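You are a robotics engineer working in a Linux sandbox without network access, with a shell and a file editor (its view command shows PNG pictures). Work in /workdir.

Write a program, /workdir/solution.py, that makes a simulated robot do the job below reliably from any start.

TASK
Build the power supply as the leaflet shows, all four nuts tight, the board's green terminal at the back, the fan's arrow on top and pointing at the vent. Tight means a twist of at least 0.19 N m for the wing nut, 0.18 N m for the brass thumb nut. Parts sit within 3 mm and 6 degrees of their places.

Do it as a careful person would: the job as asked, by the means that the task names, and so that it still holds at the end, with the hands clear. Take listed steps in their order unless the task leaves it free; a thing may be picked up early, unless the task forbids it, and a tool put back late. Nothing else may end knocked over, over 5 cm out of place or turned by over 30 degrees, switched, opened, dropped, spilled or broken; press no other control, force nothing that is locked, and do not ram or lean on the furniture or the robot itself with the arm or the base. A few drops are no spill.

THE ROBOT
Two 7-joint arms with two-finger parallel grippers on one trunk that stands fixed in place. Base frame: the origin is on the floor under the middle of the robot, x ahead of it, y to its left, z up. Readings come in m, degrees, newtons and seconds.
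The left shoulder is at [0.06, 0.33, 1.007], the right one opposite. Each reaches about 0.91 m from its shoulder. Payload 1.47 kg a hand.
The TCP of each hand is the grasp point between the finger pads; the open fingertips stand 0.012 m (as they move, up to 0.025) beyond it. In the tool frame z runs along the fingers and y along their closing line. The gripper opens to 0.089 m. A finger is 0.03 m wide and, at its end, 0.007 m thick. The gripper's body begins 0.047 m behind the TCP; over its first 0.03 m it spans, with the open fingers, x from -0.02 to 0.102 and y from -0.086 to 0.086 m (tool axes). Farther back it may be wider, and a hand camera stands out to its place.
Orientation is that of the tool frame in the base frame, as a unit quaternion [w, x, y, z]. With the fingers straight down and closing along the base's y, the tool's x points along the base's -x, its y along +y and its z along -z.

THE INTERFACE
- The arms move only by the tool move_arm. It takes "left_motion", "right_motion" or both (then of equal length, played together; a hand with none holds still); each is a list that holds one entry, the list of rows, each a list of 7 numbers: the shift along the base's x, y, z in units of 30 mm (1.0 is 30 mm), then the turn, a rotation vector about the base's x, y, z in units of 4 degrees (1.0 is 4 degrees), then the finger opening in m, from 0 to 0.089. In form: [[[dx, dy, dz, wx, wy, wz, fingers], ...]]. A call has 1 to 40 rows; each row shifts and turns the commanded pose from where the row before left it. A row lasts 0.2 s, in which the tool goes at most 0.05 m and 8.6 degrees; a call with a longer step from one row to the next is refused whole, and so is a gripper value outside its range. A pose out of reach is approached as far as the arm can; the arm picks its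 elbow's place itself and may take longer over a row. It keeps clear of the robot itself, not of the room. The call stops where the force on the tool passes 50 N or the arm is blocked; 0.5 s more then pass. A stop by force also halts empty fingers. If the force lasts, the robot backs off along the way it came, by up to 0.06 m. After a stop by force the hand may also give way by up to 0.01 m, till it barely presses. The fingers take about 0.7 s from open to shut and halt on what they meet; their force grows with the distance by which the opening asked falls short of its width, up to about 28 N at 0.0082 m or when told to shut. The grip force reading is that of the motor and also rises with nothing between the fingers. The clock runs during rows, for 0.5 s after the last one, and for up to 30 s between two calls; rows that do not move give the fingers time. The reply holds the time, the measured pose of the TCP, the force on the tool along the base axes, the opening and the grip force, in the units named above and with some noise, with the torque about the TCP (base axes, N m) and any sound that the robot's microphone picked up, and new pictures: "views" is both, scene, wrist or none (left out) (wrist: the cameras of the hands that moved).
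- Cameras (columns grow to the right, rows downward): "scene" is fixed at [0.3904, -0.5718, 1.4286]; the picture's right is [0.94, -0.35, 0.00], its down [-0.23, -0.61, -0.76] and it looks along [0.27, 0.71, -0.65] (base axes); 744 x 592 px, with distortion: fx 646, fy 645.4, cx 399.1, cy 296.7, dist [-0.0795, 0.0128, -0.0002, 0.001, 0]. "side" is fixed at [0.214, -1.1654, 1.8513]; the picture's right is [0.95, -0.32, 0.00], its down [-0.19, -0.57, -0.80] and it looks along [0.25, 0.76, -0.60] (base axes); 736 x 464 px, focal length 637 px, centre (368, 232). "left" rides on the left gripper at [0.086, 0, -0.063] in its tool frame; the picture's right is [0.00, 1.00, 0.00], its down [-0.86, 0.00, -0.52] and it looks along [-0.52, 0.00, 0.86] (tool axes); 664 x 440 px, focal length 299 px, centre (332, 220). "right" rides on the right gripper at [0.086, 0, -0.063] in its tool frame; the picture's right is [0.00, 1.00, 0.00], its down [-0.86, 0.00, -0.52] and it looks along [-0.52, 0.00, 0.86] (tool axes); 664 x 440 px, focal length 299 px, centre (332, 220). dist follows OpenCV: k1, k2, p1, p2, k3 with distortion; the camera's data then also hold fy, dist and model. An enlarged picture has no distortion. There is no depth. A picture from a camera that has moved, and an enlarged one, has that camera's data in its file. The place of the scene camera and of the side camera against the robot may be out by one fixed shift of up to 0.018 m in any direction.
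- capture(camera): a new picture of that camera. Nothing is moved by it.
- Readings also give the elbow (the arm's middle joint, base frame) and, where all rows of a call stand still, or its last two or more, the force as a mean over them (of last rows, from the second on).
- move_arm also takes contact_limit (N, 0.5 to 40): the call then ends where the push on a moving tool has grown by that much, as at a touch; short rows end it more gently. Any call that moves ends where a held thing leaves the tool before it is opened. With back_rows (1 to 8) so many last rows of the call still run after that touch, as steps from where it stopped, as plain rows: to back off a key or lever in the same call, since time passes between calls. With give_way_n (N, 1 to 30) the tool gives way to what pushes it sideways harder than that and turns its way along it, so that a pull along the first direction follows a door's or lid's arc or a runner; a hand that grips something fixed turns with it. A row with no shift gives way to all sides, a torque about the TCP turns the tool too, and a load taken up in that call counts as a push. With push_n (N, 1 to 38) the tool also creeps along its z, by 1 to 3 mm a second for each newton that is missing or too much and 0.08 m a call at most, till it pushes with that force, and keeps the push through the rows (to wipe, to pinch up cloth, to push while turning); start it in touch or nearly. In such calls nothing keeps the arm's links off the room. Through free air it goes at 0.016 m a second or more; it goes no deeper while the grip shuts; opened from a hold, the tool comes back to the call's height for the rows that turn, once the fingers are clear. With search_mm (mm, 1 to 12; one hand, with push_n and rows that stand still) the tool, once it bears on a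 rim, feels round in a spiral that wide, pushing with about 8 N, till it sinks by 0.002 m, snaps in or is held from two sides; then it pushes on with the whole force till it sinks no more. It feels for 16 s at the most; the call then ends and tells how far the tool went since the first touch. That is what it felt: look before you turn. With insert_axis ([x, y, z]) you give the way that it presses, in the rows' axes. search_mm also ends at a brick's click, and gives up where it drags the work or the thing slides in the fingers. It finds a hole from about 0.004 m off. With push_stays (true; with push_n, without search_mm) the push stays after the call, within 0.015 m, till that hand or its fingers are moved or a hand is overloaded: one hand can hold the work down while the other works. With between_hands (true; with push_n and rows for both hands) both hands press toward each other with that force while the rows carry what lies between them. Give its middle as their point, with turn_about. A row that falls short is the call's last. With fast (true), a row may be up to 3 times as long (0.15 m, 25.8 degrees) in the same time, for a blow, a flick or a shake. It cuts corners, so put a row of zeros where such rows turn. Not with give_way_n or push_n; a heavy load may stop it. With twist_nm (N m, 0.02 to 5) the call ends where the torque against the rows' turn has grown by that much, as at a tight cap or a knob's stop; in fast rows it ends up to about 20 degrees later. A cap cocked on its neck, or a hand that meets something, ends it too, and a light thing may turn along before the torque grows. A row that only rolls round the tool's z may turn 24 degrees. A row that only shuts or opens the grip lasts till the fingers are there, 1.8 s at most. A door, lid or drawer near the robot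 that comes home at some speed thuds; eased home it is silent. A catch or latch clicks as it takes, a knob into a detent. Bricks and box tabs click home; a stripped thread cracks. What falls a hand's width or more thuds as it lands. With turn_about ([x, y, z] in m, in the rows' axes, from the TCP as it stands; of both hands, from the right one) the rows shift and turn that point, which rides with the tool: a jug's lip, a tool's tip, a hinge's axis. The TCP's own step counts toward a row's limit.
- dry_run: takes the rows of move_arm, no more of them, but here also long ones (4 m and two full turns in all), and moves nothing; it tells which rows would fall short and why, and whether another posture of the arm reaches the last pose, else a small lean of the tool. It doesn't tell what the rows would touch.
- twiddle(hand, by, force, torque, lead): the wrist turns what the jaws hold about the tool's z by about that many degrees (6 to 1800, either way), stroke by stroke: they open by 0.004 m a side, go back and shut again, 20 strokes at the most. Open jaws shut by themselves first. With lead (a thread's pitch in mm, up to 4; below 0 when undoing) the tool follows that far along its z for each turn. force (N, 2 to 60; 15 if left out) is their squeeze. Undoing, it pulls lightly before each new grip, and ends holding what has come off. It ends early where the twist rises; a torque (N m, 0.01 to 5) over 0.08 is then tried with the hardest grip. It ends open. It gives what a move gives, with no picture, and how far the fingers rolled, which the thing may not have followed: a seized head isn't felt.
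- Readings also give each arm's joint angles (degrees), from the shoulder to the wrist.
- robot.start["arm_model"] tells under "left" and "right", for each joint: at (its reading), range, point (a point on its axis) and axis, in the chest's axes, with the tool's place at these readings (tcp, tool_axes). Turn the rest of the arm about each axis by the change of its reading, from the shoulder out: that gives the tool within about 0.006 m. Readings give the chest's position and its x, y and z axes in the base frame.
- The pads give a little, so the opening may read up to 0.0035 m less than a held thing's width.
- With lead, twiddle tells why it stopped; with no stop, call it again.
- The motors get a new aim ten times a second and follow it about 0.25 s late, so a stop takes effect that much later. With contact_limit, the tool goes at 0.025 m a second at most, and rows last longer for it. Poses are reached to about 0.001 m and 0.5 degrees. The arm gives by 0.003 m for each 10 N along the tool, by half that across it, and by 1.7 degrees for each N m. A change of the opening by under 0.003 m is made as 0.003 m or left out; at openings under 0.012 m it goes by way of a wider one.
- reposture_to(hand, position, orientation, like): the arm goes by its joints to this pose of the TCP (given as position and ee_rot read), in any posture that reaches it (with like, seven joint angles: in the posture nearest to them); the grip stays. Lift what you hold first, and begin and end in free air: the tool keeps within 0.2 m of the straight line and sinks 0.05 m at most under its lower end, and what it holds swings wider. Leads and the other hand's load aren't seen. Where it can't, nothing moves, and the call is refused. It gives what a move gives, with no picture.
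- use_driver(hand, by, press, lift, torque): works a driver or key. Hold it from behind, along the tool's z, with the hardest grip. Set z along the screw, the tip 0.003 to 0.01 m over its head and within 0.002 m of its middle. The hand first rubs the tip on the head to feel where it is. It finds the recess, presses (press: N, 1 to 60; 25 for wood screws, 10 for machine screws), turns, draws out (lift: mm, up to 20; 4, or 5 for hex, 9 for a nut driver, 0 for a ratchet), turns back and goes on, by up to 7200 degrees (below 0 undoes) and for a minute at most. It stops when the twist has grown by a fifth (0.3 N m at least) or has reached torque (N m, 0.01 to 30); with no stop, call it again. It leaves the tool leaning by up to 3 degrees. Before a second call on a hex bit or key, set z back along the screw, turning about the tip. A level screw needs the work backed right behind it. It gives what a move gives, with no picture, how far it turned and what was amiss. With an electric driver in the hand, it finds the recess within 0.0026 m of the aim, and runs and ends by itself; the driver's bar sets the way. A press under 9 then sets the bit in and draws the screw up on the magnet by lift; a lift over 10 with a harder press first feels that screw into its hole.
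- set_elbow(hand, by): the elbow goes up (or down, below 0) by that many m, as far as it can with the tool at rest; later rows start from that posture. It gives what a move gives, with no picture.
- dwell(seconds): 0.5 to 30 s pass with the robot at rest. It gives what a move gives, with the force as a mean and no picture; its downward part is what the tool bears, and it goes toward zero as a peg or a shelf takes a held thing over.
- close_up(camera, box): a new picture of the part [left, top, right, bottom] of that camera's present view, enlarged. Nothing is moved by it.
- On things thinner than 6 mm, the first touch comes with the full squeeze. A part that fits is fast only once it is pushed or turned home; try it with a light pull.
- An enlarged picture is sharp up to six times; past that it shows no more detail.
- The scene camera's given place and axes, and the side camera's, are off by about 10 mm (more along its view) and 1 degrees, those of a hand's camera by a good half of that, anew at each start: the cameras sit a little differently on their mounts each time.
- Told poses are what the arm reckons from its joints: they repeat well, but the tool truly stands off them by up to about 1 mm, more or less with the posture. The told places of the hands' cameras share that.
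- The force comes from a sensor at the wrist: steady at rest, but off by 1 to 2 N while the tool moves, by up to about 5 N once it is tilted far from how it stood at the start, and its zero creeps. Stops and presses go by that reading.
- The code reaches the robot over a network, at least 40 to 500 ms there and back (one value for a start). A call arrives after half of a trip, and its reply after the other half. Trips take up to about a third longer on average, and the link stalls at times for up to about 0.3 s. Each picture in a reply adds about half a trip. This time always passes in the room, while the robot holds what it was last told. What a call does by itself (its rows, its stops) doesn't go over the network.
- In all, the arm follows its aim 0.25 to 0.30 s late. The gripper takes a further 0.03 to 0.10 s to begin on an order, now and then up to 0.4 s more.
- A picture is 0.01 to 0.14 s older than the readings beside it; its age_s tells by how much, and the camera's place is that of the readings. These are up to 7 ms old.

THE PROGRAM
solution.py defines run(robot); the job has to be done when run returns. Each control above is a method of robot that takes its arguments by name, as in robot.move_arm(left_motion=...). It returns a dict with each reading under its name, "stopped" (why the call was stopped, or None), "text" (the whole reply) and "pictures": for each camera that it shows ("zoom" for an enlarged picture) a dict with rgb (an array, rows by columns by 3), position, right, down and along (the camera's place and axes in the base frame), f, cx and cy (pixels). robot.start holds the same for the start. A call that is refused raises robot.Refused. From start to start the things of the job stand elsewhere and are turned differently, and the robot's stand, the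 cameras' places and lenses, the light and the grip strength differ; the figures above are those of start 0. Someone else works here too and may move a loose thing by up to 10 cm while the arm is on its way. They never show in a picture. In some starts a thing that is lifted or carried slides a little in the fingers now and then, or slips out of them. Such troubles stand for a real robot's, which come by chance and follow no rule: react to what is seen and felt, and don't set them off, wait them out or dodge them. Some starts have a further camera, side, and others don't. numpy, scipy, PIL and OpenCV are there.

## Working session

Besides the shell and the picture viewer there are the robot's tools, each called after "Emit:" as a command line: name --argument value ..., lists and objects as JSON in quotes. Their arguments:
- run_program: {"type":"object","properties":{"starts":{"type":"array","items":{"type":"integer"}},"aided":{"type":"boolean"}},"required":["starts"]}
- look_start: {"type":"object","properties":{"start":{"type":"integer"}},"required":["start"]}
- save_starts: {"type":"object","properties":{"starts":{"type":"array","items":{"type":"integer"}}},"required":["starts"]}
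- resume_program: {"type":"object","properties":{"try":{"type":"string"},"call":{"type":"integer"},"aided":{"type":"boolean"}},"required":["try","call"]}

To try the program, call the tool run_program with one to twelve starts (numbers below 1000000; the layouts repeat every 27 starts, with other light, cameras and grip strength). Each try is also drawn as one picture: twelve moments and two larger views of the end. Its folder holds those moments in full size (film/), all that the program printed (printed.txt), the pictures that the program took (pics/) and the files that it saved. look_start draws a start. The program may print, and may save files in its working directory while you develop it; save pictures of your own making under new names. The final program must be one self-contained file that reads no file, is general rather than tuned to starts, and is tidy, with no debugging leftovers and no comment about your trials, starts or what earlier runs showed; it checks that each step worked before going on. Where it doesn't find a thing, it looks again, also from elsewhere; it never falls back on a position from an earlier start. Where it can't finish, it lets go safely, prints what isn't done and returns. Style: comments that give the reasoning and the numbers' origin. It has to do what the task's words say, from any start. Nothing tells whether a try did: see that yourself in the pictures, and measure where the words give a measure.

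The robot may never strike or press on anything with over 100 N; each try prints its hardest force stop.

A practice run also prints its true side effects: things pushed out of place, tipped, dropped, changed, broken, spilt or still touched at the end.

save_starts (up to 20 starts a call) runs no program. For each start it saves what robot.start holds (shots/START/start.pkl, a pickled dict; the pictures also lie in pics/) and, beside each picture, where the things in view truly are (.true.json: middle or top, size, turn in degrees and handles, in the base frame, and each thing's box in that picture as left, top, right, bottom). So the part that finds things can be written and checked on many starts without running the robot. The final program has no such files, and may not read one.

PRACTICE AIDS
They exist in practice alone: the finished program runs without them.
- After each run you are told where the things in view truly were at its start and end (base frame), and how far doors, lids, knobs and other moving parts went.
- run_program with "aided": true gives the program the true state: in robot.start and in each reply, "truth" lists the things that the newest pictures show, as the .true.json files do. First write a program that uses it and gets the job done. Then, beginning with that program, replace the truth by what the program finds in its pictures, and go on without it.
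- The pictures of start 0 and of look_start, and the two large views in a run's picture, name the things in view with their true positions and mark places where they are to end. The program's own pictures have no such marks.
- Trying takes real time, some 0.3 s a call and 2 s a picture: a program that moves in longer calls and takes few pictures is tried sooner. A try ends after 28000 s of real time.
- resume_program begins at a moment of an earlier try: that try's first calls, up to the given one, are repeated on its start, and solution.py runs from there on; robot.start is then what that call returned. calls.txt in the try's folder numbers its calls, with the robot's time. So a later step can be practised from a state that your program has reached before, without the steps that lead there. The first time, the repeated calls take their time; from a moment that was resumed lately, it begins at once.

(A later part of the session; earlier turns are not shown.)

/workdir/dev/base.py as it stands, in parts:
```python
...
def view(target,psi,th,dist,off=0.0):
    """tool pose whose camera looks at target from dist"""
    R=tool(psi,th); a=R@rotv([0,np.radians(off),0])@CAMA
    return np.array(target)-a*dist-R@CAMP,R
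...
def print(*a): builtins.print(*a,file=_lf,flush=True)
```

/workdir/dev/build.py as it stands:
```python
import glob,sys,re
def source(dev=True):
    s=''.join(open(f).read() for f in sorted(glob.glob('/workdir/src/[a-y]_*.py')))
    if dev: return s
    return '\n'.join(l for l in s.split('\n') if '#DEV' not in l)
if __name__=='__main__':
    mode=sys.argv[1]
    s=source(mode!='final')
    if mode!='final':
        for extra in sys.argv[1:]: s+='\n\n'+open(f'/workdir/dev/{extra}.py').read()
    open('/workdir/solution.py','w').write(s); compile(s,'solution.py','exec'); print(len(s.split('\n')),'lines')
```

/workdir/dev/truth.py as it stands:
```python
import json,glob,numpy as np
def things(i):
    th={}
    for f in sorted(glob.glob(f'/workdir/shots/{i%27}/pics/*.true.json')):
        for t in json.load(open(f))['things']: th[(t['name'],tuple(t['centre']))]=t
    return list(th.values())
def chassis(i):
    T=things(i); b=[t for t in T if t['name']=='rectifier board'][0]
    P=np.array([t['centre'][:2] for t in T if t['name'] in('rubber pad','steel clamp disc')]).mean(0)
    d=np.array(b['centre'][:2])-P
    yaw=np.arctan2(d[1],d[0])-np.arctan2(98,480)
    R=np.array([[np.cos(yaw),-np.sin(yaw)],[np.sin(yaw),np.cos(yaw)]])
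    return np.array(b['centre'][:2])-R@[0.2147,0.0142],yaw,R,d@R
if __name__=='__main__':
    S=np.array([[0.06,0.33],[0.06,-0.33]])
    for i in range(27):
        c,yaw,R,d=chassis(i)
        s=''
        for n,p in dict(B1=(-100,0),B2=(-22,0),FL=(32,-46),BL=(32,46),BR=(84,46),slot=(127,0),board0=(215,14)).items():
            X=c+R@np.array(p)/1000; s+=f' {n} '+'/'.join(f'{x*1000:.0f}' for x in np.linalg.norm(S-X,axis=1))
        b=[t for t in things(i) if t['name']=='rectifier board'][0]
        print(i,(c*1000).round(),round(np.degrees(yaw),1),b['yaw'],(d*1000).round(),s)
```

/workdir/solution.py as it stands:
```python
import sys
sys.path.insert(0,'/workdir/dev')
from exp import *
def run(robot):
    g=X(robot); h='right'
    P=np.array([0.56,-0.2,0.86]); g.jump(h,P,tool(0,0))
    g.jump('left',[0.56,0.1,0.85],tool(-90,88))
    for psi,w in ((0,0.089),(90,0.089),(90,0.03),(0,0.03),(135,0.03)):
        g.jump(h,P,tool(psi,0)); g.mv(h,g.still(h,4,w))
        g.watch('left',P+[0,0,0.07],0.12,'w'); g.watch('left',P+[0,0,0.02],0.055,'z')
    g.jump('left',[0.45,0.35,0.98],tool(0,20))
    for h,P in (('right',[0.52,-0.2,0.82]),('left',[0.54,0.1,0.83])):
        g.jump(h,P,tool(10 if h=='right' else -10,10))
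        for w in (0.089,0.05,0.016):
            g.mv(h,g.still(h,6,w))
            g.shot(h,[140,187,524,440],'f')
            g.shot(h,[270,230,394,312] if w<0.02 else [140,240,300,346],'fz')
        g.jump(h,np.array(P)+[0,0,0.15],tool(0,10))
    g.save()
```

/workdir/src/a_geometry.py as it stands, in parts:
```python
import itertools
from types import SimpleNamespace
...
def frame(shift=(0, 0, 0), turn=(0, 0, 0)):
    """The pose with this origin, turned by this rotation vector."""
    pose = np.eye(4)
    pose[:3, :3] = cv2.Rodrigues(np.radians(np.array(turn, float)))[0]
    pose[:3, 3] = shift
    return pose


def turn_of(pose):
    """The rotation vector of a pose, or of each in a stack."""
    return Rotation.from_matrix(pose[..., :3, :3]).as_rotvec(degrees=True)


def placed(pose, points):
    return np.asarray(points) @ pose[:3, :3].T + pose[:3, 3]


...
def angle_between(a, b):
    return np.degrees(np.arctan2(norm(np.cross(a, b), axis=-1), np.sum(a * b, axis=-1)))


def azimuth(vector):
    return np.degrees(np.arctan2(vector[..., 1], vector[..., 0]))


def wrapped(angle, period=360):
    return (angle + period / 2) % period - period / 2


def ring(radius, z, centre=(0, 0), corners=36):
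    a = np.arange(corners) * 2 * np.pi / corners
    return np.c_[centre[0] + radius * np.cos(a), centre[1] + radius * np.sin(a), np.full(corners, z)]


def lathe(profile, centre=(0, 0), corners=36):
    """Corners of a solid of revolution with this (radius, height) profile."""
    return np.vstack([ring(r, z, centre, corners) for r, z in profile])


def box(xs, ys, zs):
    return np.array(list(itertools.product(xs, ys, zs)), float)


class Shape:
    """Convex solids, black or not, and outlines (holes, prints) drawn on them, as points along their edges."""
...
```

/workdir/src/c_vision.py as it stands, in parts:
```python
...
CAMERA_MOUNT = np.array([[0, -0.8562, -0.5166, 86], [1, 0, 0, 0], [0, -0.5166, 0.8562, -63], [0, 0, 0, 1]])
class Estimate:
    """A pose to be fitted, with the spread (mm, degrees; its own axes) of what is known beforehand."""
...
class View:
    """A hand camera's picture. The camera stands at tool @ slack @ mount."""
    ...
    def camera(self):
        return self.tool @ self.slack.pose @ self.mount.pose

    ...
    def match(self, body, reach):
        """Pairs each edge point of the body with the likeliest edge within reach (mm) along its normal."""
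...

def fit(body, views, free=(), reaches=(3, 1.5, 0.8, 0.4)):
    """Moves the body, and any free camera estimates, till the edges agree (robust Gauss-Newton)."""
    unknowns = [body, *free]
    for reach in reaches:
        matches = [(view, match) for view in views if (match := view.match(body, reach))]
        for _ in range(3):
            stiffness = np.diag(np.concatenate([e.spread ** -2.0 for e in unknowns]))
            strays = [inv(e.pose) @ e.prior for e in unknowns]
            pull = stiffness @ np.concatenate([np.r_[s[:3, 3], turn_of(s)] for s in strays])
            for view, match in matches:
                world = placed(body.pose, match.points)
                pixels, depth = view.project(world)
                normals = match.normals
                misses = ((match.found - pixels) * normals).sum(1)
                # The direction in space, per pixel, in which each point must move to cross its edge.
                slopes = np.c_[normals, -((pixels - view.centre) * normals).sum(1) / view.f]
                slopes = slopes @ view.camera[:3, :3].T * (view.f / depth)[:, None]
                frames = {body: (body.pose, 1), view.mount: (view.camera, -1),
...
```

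View /tmp/a.png

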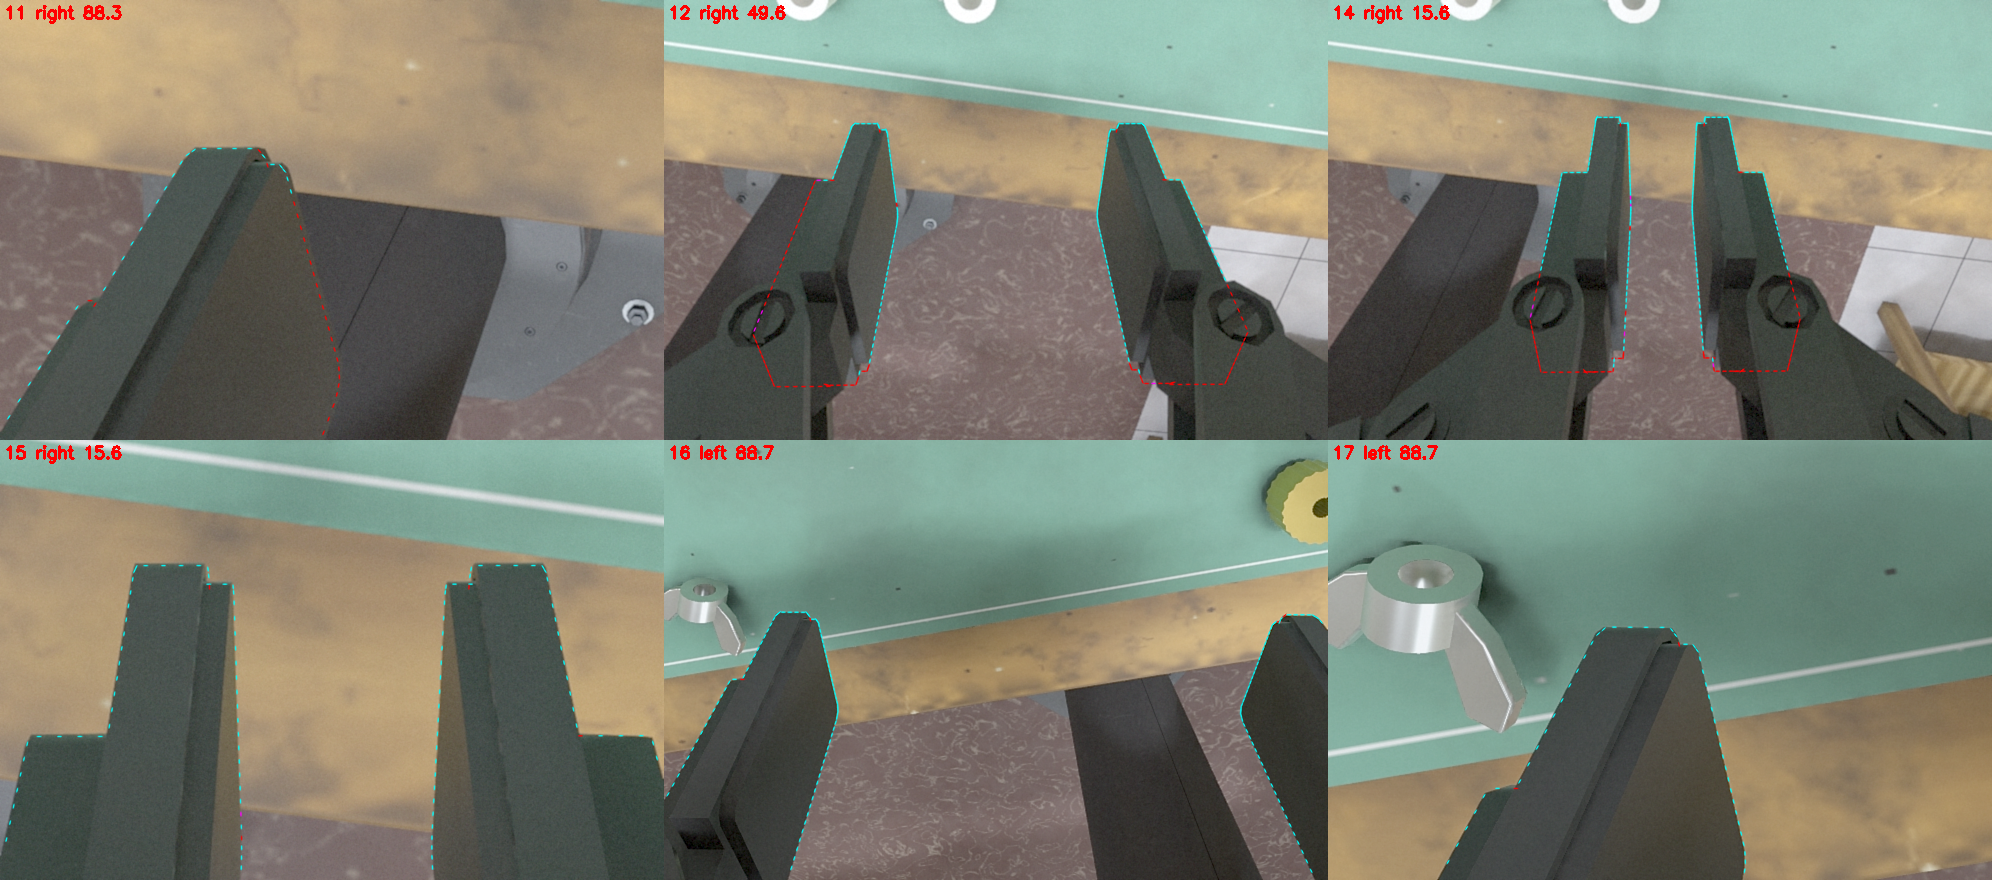

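```bash
cd /workdir/src; cat > b_models.py <<'E'


# ---------------------------------------------------------------------------
# Shapes. Their sizes come from fitting them to enlarged pictures of the kit.
# ---------------------------------------------------------------------------

TABLE_Z, MAT_Z, FLOOR_Z = 740.0, 752.0, 761.0

# Chassis frame: origin in the middle of its floor, x toward the vent, y to the back.
BOLTS = [(-100, 0, 44), (-22, 0, 44)]
THREADED_STUDS = [(84, 46, 23.2), (32, -46, 23.2)]
PLAIN_STUDS = [(32, 46, 20.8), (84, -46, 20.8)]


def chassis_shape():
    walls = [box((-145, -142), (-78, 78), (0, 26)), box((142, 145), (-77, 77), (0, 63.3)),
             box((-145, 145), (-80, -77), (0, 12.6)), box((-145, 145), (77, 80), (0, 26.3))]
    for side in (-1, 1):
        # The fan's guides: a cheek and a lip, each with a lead-in at the top.
        cheek = [box((114, 143), (side * 34.9, side * inner), (z,)) for inner, z in ((31, 0), (31, 31.5), (33, 35.4))]
        lip = [box((114, inner), (side * 34.9, side * 24), (z,)) for inner, z in ((117, 0), (117, 31.5), (115, 35.4))]
        walls += [np.vstack(cheek), np.vstack(lip)]
    studs = [lathe([(3, 0), (3, top - 1.4), (1.9, top)], (x, y), 16)
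             for x, y, top in BOLTS + THREADED_STUDS + PLAIN_STUDS]
    return Shape(studs, walls, step=3)


def holes(radius, height):
    return [(ring(radius, 0, corners=20), -Z), (ring(radius, height, corners=20), Z)]


def wing_nut_shape():
    outline = [(5.2, 1.4), (11.9, 5.2), (17.8, 12.1), (16.9, 17.8), (11, 17.8), (5.2, 7.7)]
    wings = [np.array([(x, side * y, z) for y, z in outline for x in (-1.5, 1.5)]) for side in (-1, 1)]
    return Shape([lathe([(7.05, 0), (7.05, 8.1)], corners=24), *wings], outlines=holes(3.3, 8.1), step=1)


def transformer_shape():
    shoulder = [(23.5 + 6.5 * np.sin(a), 6.5 - 6.5 * np.cos(a)) for a in np.radians([0, 30, 60, 90])]
    body = lathe(shoulder + [(r, 32 - z) for r, z in shoulder], corners=48)
    return Shape([body], outlines=holes(3.75, 32) + holes(12, 32), step=4)


def board_shape():
    # Of the 2 mm plate only the top face shows edges.
    plate, terminal = box((-35.1, 35.1), (-55.1, 55.1), (1.8, 2)), box((-23, -9), (30, 40), (2, 14))
    cans = [lathe([(10.8, 2), (10.8, 31.7)], (0, y), 24) for y in (-12, 12)]
    marks = [(ring(3.5, 2, (x, y), 20), Z) for x in (-26, 26) for y in (-46, 46)]
    marks += [(ring(8, 31.7, (0, y), 24), Z) for y in (-12, 12)]
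    return Shape([plate, terminal], cans + [box((9, 25), (-36, -24), (2, 9))], marks, step=3)


def fan_shape():
    arrow = [(8, 0), (0.8, 8.4), (0.8, 3.2), (-7.3, 3.2), (-7.3, -3.2), (0.8, -3.2), (0.8, -8.4)]
    label = np.roll(ring(11.5, 10, (0, 30)), 1, axis=1)
    return Shape(black=[box((-10, 10), (-30, 30), (0, 60))],
                 outlines=[(np.c_[arrow, np.full(7, 60)], Z), (label, X)], step=2)


CHASSIS = chassis_shape()


def fingertip(opening):
    """How far the tips stand beyond the TCP: they swing on 55 mm links, from 12 mm open to 25 mm shut."""
    return np.sqrt(55 ** 2 - (opening / 2 - 9) ** 2) - 30.4


@functools.cache
def fingers(opening, links=True):
    """Both fingers in the tool frame."""
    half, tip = opening / 2, fingertip(opening)

    def slab(half_width, ys, end, corner):
        return np.vstack([box((-half_width + inset, half_width - inset), ys, (end - back,))
                          for inset, back in ((corner, 0), (0.3 * corner, 0.3 * corner), (0, corner), (0, 40))])

    solids = []
    for side in (-1, 1):
        inner = side * half
        solids += [slab(14.5, (inner, inner + side * 2.3), tip - 0.85, 2.1),  # rubber pad
                   slab(15.8, (inner + side * 1.8, inner + side * 7), tip, 2.7),  # steel plate
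                   box((-7.8, 7.8), (inner + side * 4, inner + side * 14), (tip - 10.8, tip - 44))]  # rib
        if links:
            knuckle = side * (60 + 0.6 * half), -47 - 0.0005 * half ** 2.83
            solids.append(np.vstack([box((-14, 14), (inner + side * 2, inner + side * 18), (tip - 40, tip - 52)),
                                     box((-14, 14), (knuckle[0] - side * 30, knuckle[0]), (knuckle[1],))]))
    return Shape(black=solids, step=3)


HAND = Shape([np.vstack([box((-27, 27), (-53, 53), (-47,)), box((-38, 38), (-53, 53), (-150,))]),  # body
              box((27, 113), (-16, 16), (-58, -110)),  # camera on its stalk
              box((-59, -27), (-18, 18), (-82, -150)),  # connector
              lathe([(52, -150), (52, -300)], corners=12)], step=12)  # wrist
E
sed -i 's/^import itertools$/import functools\nimport itertools/' a_geometry.py
python - <<'E'
s=open('c_vision.py').read()
s=s.replace('''def fit(body, views, free=(), reaches=(3, 1.5, 0.8, 0.4)):
    """Moves the body, and any free camera estimates, till the edges agree (robust Gauss-Newton)."""
    unknowns = [body, *free]
    for reach in reaches:
        matches = [(view, match) for view in views if (match := view.match(body, reach))]
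''','''def fit(unknowns, sightings, reaches=(3, 1.5, 0.8, 0.4)):
    """Moves the unknown estimates till the edges of each (body, view) agree: robust Gauss-Newton."""
    for reach in reaches:
        matches = [(body, view, match) for body, view in sightings if (match := view.match(body, reach))]
''').replace("for view, match in matches:","for body, view, match in matches:")
open('c_vision.py','w').write(s)
E
cat > d_arm.py <<'E'


# ---------------------------------------------------------------------------
# The arms.
# ---------------------------------------------------------------------------

DOWN = frame(turn=(180, 0, 0))  # fingers straight down, the camera on the +x side
OPEN = 89.0


def aimed(heading, tilt):
    """The tool with its camera on the side of this azimuth, and its fingers tipped toward that side."""
    return frame(turn=(0, 0, heading)) @ frame(turn=(0, -tilt, 0)) @ DOWN


class Arm:
    """One arm with its hand and camera."""

    def __init__(self, robot, side):
        self.robot, self.side, self.reading = robot, side, robot.start
        model = robot.start['arm_model'][side]
        chest = np.eye(4)
        chest[:3, :3], chest[:3, 3] = np.transpose(robot.start['chest axes']), robot.start['chest position']
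        self.zero, self.limits = np.array(model['at']), np.array(model['range'])
        self.pivots = 1000 * placed(chest, model['point'])
        self.axes = np.array(model['axis']) @ chest[:3, :3].T
        self.axes /= norm(self.axes, axis=1)[:, None]
        self.zero_tool = frame(1000 * placed(chest, model['tcp']))
        self.zero_tool[:3, :3] = Rotation.from_matrix(chest[:3, :3] @ np.transpose(model['tool_axes'])).as_matrix()
        self.shoulder = self.pivots[0]
        self.aim, self.opening = self.pose, OPEN
        # The description allows the camera about 6 mm and 0.6 degrees of error on its mount.
        self.mount = Estimate(CAMERA_MOUNT, 6, 0.6)

    # Readings

    def read(self, name):
        return np.array(self.reading[f'{self.side}_{name}'])

    @property
    def pose(self):
        return frame(1000 * self.read('position'), Rotation.from_quat(np.roll(self.read('ee_rot'), -1)).as_rotvec(True))

    @property
    def width(self):
        return 1000 * float(self.read('gripper_width'))

    # Kinematics

    def chain(self, joints):
        """Tool poses, joint places and joint axes for a stack of joint angles."""
        motion = np.tile(np.eye(4), (len(joints), 1, 1))
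        pivots, axes = [], []
        for pivot, axis, angles in zip(self.pivots, self.axes, (joints - self.zero).T):
            pivots.append(motion[:, :3, :3] @ pivot + motion[:, :3, 3])
            axes.append(motion[:, :3, :3] @ axis)
            motion[:, :3, :3] = motion[:, :3, :3] @ Rotation.from_rotvec(np.outer(angles, axis), True).as_matrix()
            motion[:, :3, 3] = pivots[-1] - motion[:, :3, :3] @ pivot
        return motion @ self.zero_tool, np.stack(pivots, 1), np.stack(axes, 1)

    def solve(self, poses):
        """Joint angles with the elbow up for a stack of tool poses, and whether each is a sound posture."""
        joints = np.tile([0., 15, 0, 95, 0, 60, 0], (len(poses), 1))
        ahead = self.chain(joints[:1])[0][0, :3, 3] - self.shoulder
        wrists = poses[:, :3, 3] - 247 * poses[:, :3, 2] - self.shoulder
        joints[:, 0] = (azimuth(wrists) - azimuth(ahead)) * np.sign(self.axes[0, 2])
        tools, _, axes = self.chain(joints)
        have, want = tools[:, :3, 0], poses[:, :3, 0]
        joints[:, 6] = np.degrees(np.arctan2((np.cross(have, want) * axes[:, 6]).sum(1), (have * want).sum(1)))
        # The joints that swing the elbow aside are used sparingly.
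        freedom = np.array([1, 1, 0.3, 1, 0.7, 1, 1])
        for _ in range(30):
            tools, pivots, axes = self.chain(joints)
            miss = np.c_[poses[:, :3, 3] - tools[:, :3, 3], 250 * np.radians(turn_of(poses @ inv(tools)))]
            slopes = np.concatenate([np.cross(axes, tools[:, None, :3, 3] - pivots), 250 * axes], 2) * freedom[:, None]
            damping = (10 + 0.3 * (miss ** 2).sum(1))[:, None, None] * np.eye(6)
            step = slopes @ np.linalg.solve(slopes.transpose(0, 2, 1) @ slopes + damping, miss[..., None])
            joints = wrapped(joints + np.degrees(step[..., 0]) * freedom)
            joints[:, 3] = np.maximum(joints[:, 3], 28)
        # Straight moves let the elbow wander, which needs spare travel; a straight wrist would flip over.
        spare = np.minimum(joints - self.limits[:, 0], self.limits[:, 1] - joints)
        return joints, (norm(miss, axis=1) < 1) & (spare.min(1) > 15) & (joints[:, 5] > 12)

    def spare_reach(self, poses):
        """How much further the arm could stretch: 645 mm to a wrist that lies 247 mm back and 76 mm aside."""
        way = poses[..., :3, 3] - self.shoulder
        along = (way * poses[..., :3, 2]).sum(-1)
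        aside = np.sqrt(np.maximum((way ** 2).sum(-1) - along ** 2, 0))
        return 645 - np.hypot(along - 247, aside - 76)

    def bearing(self, points):
        return azimuth(points - self.shoulder)

    def lean_and_spin(self, poses):
        """The tool's lean from straight down (a rotation vector), and its camera's azimuth less the arm's."""
        pivot = np.cross(-Z, poses[..., :3, 2])
        lean = pivot * (angle_between(-Z, poses[..., :3, 2]) / (norm(pivot, axis=-1) + 1e-9))[..., None]
        side = Rotation.from_rotvec(-lean, degrees=True).apply(np.array(poses[..., :3, 0]))
        return lean, wrapped(azimuth(side) - self.bearing(poses[..., :3, 3]))

    def way(self, start, goal, step=45, turn=7.5):
        """Poses along the straight line, turning the way round that keeps the last joint off its stop."""
        ends = np.array([start, goal])
        leans, spins = self.lean_and_spin(ends)
        places = ends[:, :3, 3]
        headings = spins + self.bearing(places)
        angle = np.hypot(norm(leans[1] - leans[0]), headings[1] - headings[0])
        count = int(np.ceil(max(norm(places[1] - places[0]) / step, angle / turn, 1)))
        shares = [np.array([1 - i / count, i / count]) for i in range(1, count + 1)]
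        return [frame(s @ places, s @ leans) @ aimed(s @ headings, 0) for s in shares]

    # Controls

    def call(self, control, **arguments):
        self.reading = getattr(self.robot, control)(**arguments)
        if self.reading['stopped']:
            self.aim = self.pose
        return self.reading['stopped']

    def play(self, poses, openings=None, **limits):
        """Goes through the poses, a row each. Returns why it was stopped, or None."""
        openings = np.broadcast_to(self.opening if openings is None else openings, len(poses))
        for first in range(0, len(poses), 40):
            rows = []
            for pose, self.opening in zip(poses[first:first + 40], openings[first:]):
                shift, turn = pose[:3, 3] - self.aim[:3, 3], turn_of(pose @ inv(self.aim))
                rows.append([float(v) for v in (*shift / 30, *turn / 4, self.opening / 1000)])
                self.aim = pose
            if stopped := self.call('move_arm', **{f'{self.side}_motion': [rows]}, **limits):
                return stopped
        return None

    def glide(self, goal, opening=None, step=45, rest=0, **limits):
        return self.play(self.way(self.aim, goal, step) + [goal] * rest, opening, **limits)

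    def swing(self, goal):
        """Goes by the joints, which also brings the elbow back up. Returns whether it got there."""
        like = self.solve(goal[None])[0][0]
        orientation = np.roll(Rotation.from_matrix(goal[:3, :3]).as_quat(), 1)
        try:
            stopped = self.call('reposture_to', hand=self.side, position=(goal[:3, 3] / 1000).tolist(),
                                orientation=orientation.tolist(), like=like.tolist())
        except self.robot.Refused:
            return False
        if not stopped:
            self.aim = goal
        return not stopped

    def at(self, goal, within=3):
        return norm(self.pose[:3, 3] - goal[:3, 3]) < within and norm(turn_of(inv(goal) @ self.pose)) < 2

    def look(self, *targets, screens=()):
        """One picture for each target: None for the whole view, or (point, radius) for an enlarged one."""
        # The tool truly stands up to a millimetre off its reading, alike for all pictures from one place.
        slack = Estimate(np.eye(4), 0.5, 0.1)
        views = []
        for target in targets:
            if target is None:
                picture = self.robot.capture(camera=self.side)['pictures'][self.side]
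            else:
                x, y, depth = placed(inv(self.pose @ self.mount.pose), target[0])
                size = np.array([332, 220])
                half = size * np.clip(299 * target[1] / depth / 220, 1 / 6, 1)
                centre = np.clip(size + 299 * np.array([x, y]) / depth, half, 2 * size - half)
                window = np.r_[centre - half, centre + half].round().astype(int).tolist()
                picture = self.robot.close_up(camera=self.side, box=window)['pictures']['zoom']
            # The picture tells the hand's turn more finely than the rounded quaternion does.
            turn = Rotation.from_matrix(np.c_[picture['right'], picture['down'], picture['along']]).as_matrix()
            tool = self.pose
            tool[:3, :3] = turn @ CAMERA_MOUNT[:3, :3].T
            views.append(View(picture, tool, slack, self.mount, [(fingers(round(self.width)), tool), *screens]))
            views[-1].hand, views[-1].width = self.side, self.width  #DEV
        return views

    def vantage(self, target, distance, spin=0):
        """A pose within reach that shows the target just over the fingers, from as nearly above as can be."""
        sight = CAMERA_MOUNT @ frame(turn=(8, 0, 0))
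        for tilt, back, turn in itertools.product((39, 50, 60), (1, 1.3), (spin, spin / 2)):
            pose = aimed(self.bearing(target) + turn, tilt)
            pose = frame(target - placed(pose @ sight, (0, 0, distance * back))) @ pose
            if self.spare_reach(pose) > 10 and self.solve(pose[None])[1][0]:
                return pose
        return None
E
python - <<'E'
import numpy as np
M=np.array([[0, -0.8562, -0.5166], [1, 0, 0], [0, -0.5166, 0.8562]]); print(M.T@M, np.degrees(np.arctan2(.5166,.8562)))
for half in (15,44.5): print(60+.6*half,-47-.0005*half**2.83)
E
cat > /workdir/dev/collect.py <<'E'
import sys,pickle,os
sys.path.insert(0,'/workdir/dev')
import truth
def run(robot):
    i=int(os.getcwd().split('start')[-1]); c,yaw,_,_=truth.chassis(i); CH=frame((*(c*1000),761),(0,0,np.degrees(yaw)))
    A={h:Arm(robot,h) for h in('left','right')}; log=[]; lf=open('log.txt','w')
    def go(a,P,tag,*targets):
        if P is None: print('none',tag,file=lf); return
        t=a.reading['time_s']; ok=a.swing(P)
        print(tag,a.side,ok,round(a.reading['time_s']-t,1),P[:3,3].round(),a.read('joint angles').round(),a.solve(P[None])[0][0].round(),file=lf,flush=True)
        if targets and ok:
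            for v in a.look(*targets): log.append(dict(tag=tag,hand=a.side,width=a.width,tool=v.tool,f=v.f,c=v.centre+.5,png=cv2.imencode('.png',v.rgb)[1]))
    def park(a):
        p=np.array([400,470*np.sign(a.shoulder[1]),1030.]); go(a,frame(p)@aimed(a.bearing(p),20),'park')
    park(A['left'])
    a=A['right']; go(a,a.vantage(np.array([620,40,761.]),420,-20),'first',None)
    T=truth.things(i)
    for h,s in(('right',1),('left',-1)):
        a=A[h]
        go(a,a.vantage(placed(CH,(0,0,0)),230,60*s),'cal',None,(placed(a.vantage(placed(CH,(0,0,0)),230,60*s),(0,0,10)),45))
        for x in(110,330):
            p=placed(CH,(s*x,-70,0)); go(a,a.vantage(p,340,np.degrees(yaw)+90-a.bearing(p)),'survey',None)
        for t in T:
            p=np.array(t['centre'])*1000
            if (h=='right')!=(p[1]<0): continue
            if t['tilt'] not in(0,180) and not(t['name']=='wing nut' and t['tilt']==90 and i%3 and p[2]>755) or t['name']=='brass thumb nut' and p[2]<750:
                for tilt in(0,15,30,45):
                    P=frame(p+(0,0,45+max(t['size'])*500))@aimed(a.bearing(p),tilt); P=P@frame((0,0,-20))
                    if a.spare_reach(P)>10: break
                go(a,P,t['name'],(p,20+max(t['size'])*600))
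                a.glide(frame((0,0,60))@a.aim)
        if h=='right' and i%9==0:
            for w in(20,60):
                p=placed(CH,(370,-170,0)); p[2]=790; P=frame(p)@aimed(a.bearing(p),0); go(a,frame((0,0,80))@P,'touch'); a.glide(P,w,rest=3)
                P[2,3]=752+fingertip(w)+3; a.glide(P,rest=2); f0=a.read('mean force')
                for k in range(8):
                    a.glide(frame((0,0,-.7))@a.aim,rest=2); print('touch',w,a.width,round(a.pose[2,3]-752-fingertip(a.width),2),a.read('mean force')-f0,file=lf)
                    if abs(a.read('mean force')-f0)[2]>5: break
                a.glide(frame((0,0,100))@a.aim,OPEN)
        park(a)
    pickle.dump(log,open('views.pkl','wb'))
E
cd /workdir/dev; python build.py collect
```

```text
[[1.00000000e+00 0.00000000e+00 0.00000000e+00]
 [0.00000000e+00 9.99954000e-01 7.30711491e-18]
 [0.00000000e+00 7.30711491e-18 9.99954000e-01]] 31.105256420186684
69.0 -48.06489862791767
86.7 -70.11153736366711
617 lines
```

Emit:
run_program --starts '[0,1]' --aided true

```text
start 0: the program ran to its end; ended at 87 s after 55 calls; force stops 0; side effects: none; picture: runs/011_start0/film.png
truly, at the start (base frame, m): rubber pad middle [0.574, 0.279, 0.764], turned -88.0 degrees; ring transformer middle [0.741, 0.262, 0.768], turned 4.0 degrees; steel clamp disc middle [0.664, 0.282, 0.764], turned -88.0 degrees; rubber pad middle [0.571, 0.379, 0.764], turned -88.0 degrees; ring transformer middle [0.782, 0.483, 0.765], turned -32.0 degrees; steel clamp disc middle [0.661, 0.382, 0.764], turned -88.0 degrees; nylon spacer middle [0.548, -0.141, 0.759], turned -112.0 degrees; nylon spacer middle [0.676, -0.206, 0.759], turned -12.0 degrees; nylon spacer middle [0.556, -0.186, 0.759], turned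 16.0 degrees; nylon spacer middle [0.662, -0.25, 0.759], turned 39.0 degrees; rectifier board middle [0.732, -0.146, 0.78], turned -88.0 degrees; cooling fan middle [0.852, -0.191, 0.777], turned 79.0 degrees; wing nut middle [0.534, 0.21, 0.759], turned -118.0 degrees; wing nut middle [0.593, 0.101, 0.759], turned -81.0 degrees; brass thumb nut middle [0.542, 0.01, 0.759], turned 118.0 degrees; brass thumb nut middle [0.555, -0.058, 0.759], turned -3.0 degrees
truly, at the end (base frame, m): rubber pad middle [0.574, 0.279, 0.764], turned -88.0 degrees; ring transformer middle [0.741, 0.262, 0.768], turned 4.0 degrees; steel clamp disc middle [0.664, 0.282, 0.764], turned -88.0 degrees; rubber pad middle [0.571, 0.379, 0.764], turned -88.0 degrees; ring transformer middle [0.782, 0.483, 0.765], turned -32.0 degrees; steel clamp disc middle [0.661, 0.382, 0.764], turned -88.0 degrees; nylon spacer middle [0.548, -0.141, 0.759], turned -112.0 degrees; nylon spacer middle [0.676, -0.206, 0.759], turned -12.0 degrees; nylon spacer middle [0.556, -0.186, 0.759], turned 16.0 degrees; nylon spacer middle [0.662, -0.25, 0.759], turned 39.0 degrees; rectifier board middle [0.732, -0.146, 0.78], turned -88.0 degrees; cooling fan middle [0.852, -0.191, 0.777], turned 79.0 degrees; wing nut middle [0.534, 0.21, 0.759], turned -118.0 degrees; wing nut middle [0.593, 0.101, 0.759], turned -81.0 degrees; brass thumb nut middle [0.542, 0.01, 0.759], turned 118.0 degrees; brass thumb nut middle [0.555, -0.058, 0.759], turned -3.0 degrees

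start 1: the program ran to its end; ended at 50 s after 31 calls; force stops 0; side effects: none; picture: runs/011_start1/film.png
truly, at the start (base frame, m): rubber pad middle [0.581, 0.143, 0.764], turned -94.0 degrees; ring transformer middle [0.635, 0.343, 0.763], turned -39.0 degrees; steel clamp disc middle [0.671, 0.137, 0.764], turned -94.0 degrees; rubber pad middle [0.587, 0.242, 0.764], turned -94.0 degrees; ring transformer middle [0.797, 0.331, 0.764], turned -86.0 degrees; steel clamp disc middle [0.677, 0.237, 0.764], turned -94.0 degrees; nylon spacer middle [0.523, 0.024, 0.759], turned 167.0 degrees; nylon spacer middle [0.593, -0.305, 0.759], turned -81.0 degrees; nylon spacer middle [0.558, -0.215, 0.759], turned -14.0 degrees; nylon spacer middle [0.505, -0.3, 0.759], turned -27.0 degrees; rectifier board middle [0.699, -0.296, 0.78], turned -94.0 degrees; cooling fan middle [0.697, -0.372, 0.782], turned 108.0 degrees; wing nut middle [0.559, -0.009, 0.759], turned -112.0 degrees; wing nut middle [0.511, -0.035, 0.759], turned -10.0 degrees; brass thumb nut middle [0.48, -0.181, 0.752], turned 88.0 degrees; brass thumb nut middle [0.472, -0.254, 0.752], turned -96.0 degrees
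truly, at the end (base frame, m): rubber pad middle [0.581, 0.143, 0.764], turned -94.0 degrees; ring transformer middle [0.635, 0.343, 0.763], turned -39.0 degrees; steel clamp disc middle [0.671, 0.137, 0.764], turned -94.0 degrees; rubber pad middle [0.587, 0.242, 0.764], turned -94.0 degrees; ring transformer middle [0.797, 0.331, 0.764], turned -86.0 degrees; steel clamp disc middle [0.677, 0.237, 0.764], turned -94.0 degrees; nylon spacer middle [0.523, 0.024, 0.759], turned 167.0 degrees; nylon spacer middle [0.593, -0.305, 0.759], turned -81.0 degrees; nylon spacer middle [0.558, -0.215, 0.759], turned -14.0 degrees; nylon spacer middle [0.505, -0.3, 0.759], turned -27.0 degrees; rectifier board middle [0.699, -0.296, 0.78], turned -94.0 degrees; cooling fan middle [0.697, -0.372, 0.782], turned 108.0 degrees; wing nut middle [0.559, -0.009, 0.759], turned -112.0 degrees; wing nut middle [0.511, -0.035, 0.759], turned -10.0 degrees; brass thumb nut middle [0.48, -0.181, 0.752], turned 88.0 degrees; brass thumb nut middle [0.472, -0.254, 0.752], turned -96.0 degrees
```

```bash
cd /workdir; ls; ls src dev runs; wc -l src/*.py dev/*.py; cat runs/011_start0/log.txt; echo; cat runs/011_start1/log.txt
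```

```text
dev
pics
runs
shots
solution.py
src
start0
dev:
__pycache__
ba.py
base.py
build.py
cal.pkl
cal2.pkl
collect.py
exp.py
kin.py
lib.py
log.txt
mont.py
show.py
t1.py
t2.py
t3.py
t4.py
t5.py
tri.py
truth.py

runs:
003_start0
004_start0
005_start0
005_start1
006_start0
007_start2
008_start2
009_start0
010_start0
011_start0
011_start1

src:
a_geometry.py
b_models.py
c_vision.py
d_arm.py
  114 src/a_geometry.py
   93 src/b_models.py
  183 src/c_vision.py
  183 src/d_arm.py
   68 dev/ba.py
   58 dev/base.py
   11 dev/build.py
   41 dev/collect.py
   25 dev/exp.py
   51 dev/kin.py
   81 dev/lib.py
   16 dev/mont.py
   10 dev/show.py
   19 dev/t1.py
   26 dev/t2.py
   25 dev/t3.py
   17 dev/t4.py
   45 dev/t5.py
   11 dev/tri.py
   22 dev/truth.py
 1099 total
park left True 3.7 [ 400.  470. 1030.] [-22. -38.   0. 146.  -0.  52.   0.] [-22. -38.   0. 146.  -0.  52.   0.]
first right True 8.5 [ 482.    7. 1062.] [ 42. -10.   1. 126. -34.  34.  53.] [ 44. -10.  -1. 126. -34.  34.  53.]
cal right True 4.2 [713. -22. 879.] [ 13.  51.   4.  65.  40.  61. -95.] [ 12.  50.   5.  65.  40.  61. -95.]
survey right True 4.9 [524. -48. 985.] [ 35.  -3.   0. 130. -48.  28.  71.] [ 36.  -3.  -1. 130. -48.  28.  71.]
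survey right True 2.5 [ 504. -269. 1083.] [  8. -32.   0. 144.  -8.  30.  13.] [  9. -32.   0. 144.  -9.  30.  13.]
cooling fan right True 3.0 [ 842. -193.  869.] [ 9. 54.  2. 64. -2. 32.  1.] [10. 53. -0. 65. -0. 32. -0.]
touch right True 2.1 [ 553. -308.  870.] [  3.  11.  -0. 120.  -0.  48.   0.] [  3.  11.   0. 120.   0.  49.  -0.]
touch 20 19.599999999999998 12.41 [ 0.   -0.09  0.09]
touch 20 19.599999999999998 12.41 [-0.01 -0.13  0.09]
touch 20 19.599999999999998 11.61 [-0.18 -0.26  0.15]
touch 20 19.599999999999998 10.41 [-0.21 -0.27  0.1 ]
touch 20 19.599999999999998 9.51 [-0.13 -0.17  0.07]
touch 20 19.599999999999998 9.61 [-0.12 -0.07  0.05]
touch 20 19.599999999999998 8.41 [-0.01 -0.09 -0.02]
touch 20 19.599999999999998 7.51 [ 0.04 -0.09  0.1 ]
touch right True 1.0 [ 553. -308.  870.] [  3.  11.  -0. 120.   0.  49.   0.] [  3.  11.   0. 120.   0.  49.  -0.]
touch 60 59.7 17.11 [-0.03 -0.05  0.01]
touch 60 59.7 16.21 [-0.02 -0.07 -0.03]
touch 60 59.7 15.51 [-0.01 -0.12 -0.08]
touch 60 59.7 15.51 [-0.05 -0.1  -0.07]
touch 60 59.7 14.21 [-0.15 -0.05 -0.1 ]
touch 60 59.7 13.41 [-0.17 -0.11 -0.13]
touch 60 59.7 12.41 [-0.15 -0.12 -0.16]
touch 60 59.7 12.41 [-0.13 -0.13 -0.12]
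park right True 2.1 [ 400. -470. 1030.] [-22. -38.  -0. 146.   0.  52.  -0.] [-22. -38.   0. 146.   0.  52.  -0.]
cal left True 59.7 [698. 157. 879.] [   2.   37.    4.   86.   44.   56. -103.] [   1.   37.    5.   87.   44.   55. -103.]
survey left True 4.8 [516. 171. 985.] [ 16. -16.   4. 144. -41.  20.  57.] [ 19. -16.   1. 144. -43.  20.  59.]
survey left True 2.8 [ 481.  390. 1083.] [ -8. -38.  -1. 147.   8.  32. -13.] [ -9. -37.  -0. 147.   9.  32. -13.]
ring transformer left True 2.9 [777. 482. 859.] [-12.  49.  -0.  68.   0.  48.  -0.] [-12.  49.  -0.  68.  -0.  49.   0.]
wing nut left True 2.3 [534. 210. 842.] [ 13.  13.   1. 122.  -0.  44.   0.] [ 14.  13.   0. 122.  -0.  44.   0.]
wing nut left True 2.1 [593. 101. 842.] [23. 29.  1. 99. -0. 52.  0.] [23. 29. -0. 99. -0. 52.  0.]
park left True 3.0 [ 400.  470. 1030.] [-23. -38.   0. 146.   0.  52.   0.] [-22. -38.   0. 146.  -0.  52.   0.]

park left True 3.8 [ 400.  470. 1030.] [-22. -38.  -1. 146.  -0.  52.   0.] [-22. -38.   0. 146.  -0.  52.   0.]
first right True 8.6 [ 482.    7. 1062.] [ 45. -10.  -2. 126. -35.  34.  54.] [ 44. -10.  -1. 126. -34.  34.  53.]
cal right True 4.3 [ 684. -170.  879.] [   0.   34.    4.   92.   46.   54. -105.] [   0.   34.    5.   92.   45.   55. -105.]
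survey right True 4.6 [ 501. -180.  985.] [ 18. -20.   3. 147. -43.  21.  60.] [ 19. -20.   2. 147. -43.  21.  60.]
survey right True 2.6 [ 460. -398. 1083.] [-11. -42.  -1. 150.   8.  34. -13.] [-11. -42.  -0. 150.   9.  34. -13.]
brass thumb nut right True 2.3 [ 480. -181.  829.] [ 15.   8.   5. 133.  -1.  40.   1.] [ 20.   8.  -0. 133.  -0.  40.  -0.]
brass thumb nut right True 1.1 [ 472. -254.  829.] [ 10.   4.   1. 138.   0.  38.  -0.] [ 10.   3.  -0. 138.  -0.  38.  -0.]
park right True 2.3 [ 400. -470. 1030.] [-22. -38.   0. 146.  -0.  52.   0.] [-22. -38.  -0. 146.  -0.  52.  -0.]
cal left True 28.4 [702.   9. 879.] [ 13.  50.   6.  67.  40.  60. -96.] [ 13.  49.   5.  67.  40.  60. -96.]
survey left True 5.5 [514.  40. 985.] [ 37.  -4.  -1. 131. -48.  27.  71.] [ 37.  -4.  -1. 131. -48.  28.  71.]
survey left True 2.3 [ 499.  261. 1083.] [ 10. -33.   0. 145.  -8.  30.  12.] [ 10. -33.   0. 145.  -8.  30.  12.]
ring transformer left True 2.4 [635. 343. 858.] [ -1.  27.  -0. 100.   0.  53.  -0.] [ -1.  26.   0. 100.   0.  54.   0.]
ring transformer left True 2.2 [792. 331. 858.] [-0. 48.  0. 68. -0. 48.  0.] [-0. 48.  0. 68.  0. 48.  0.]
park left True 2.6 [ 400.  470. 1030.] [-22. -38.  -0. 146.  -0.  52.  -0.] [-22. -38.   0. 146.  -0.  52.   0.]
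```

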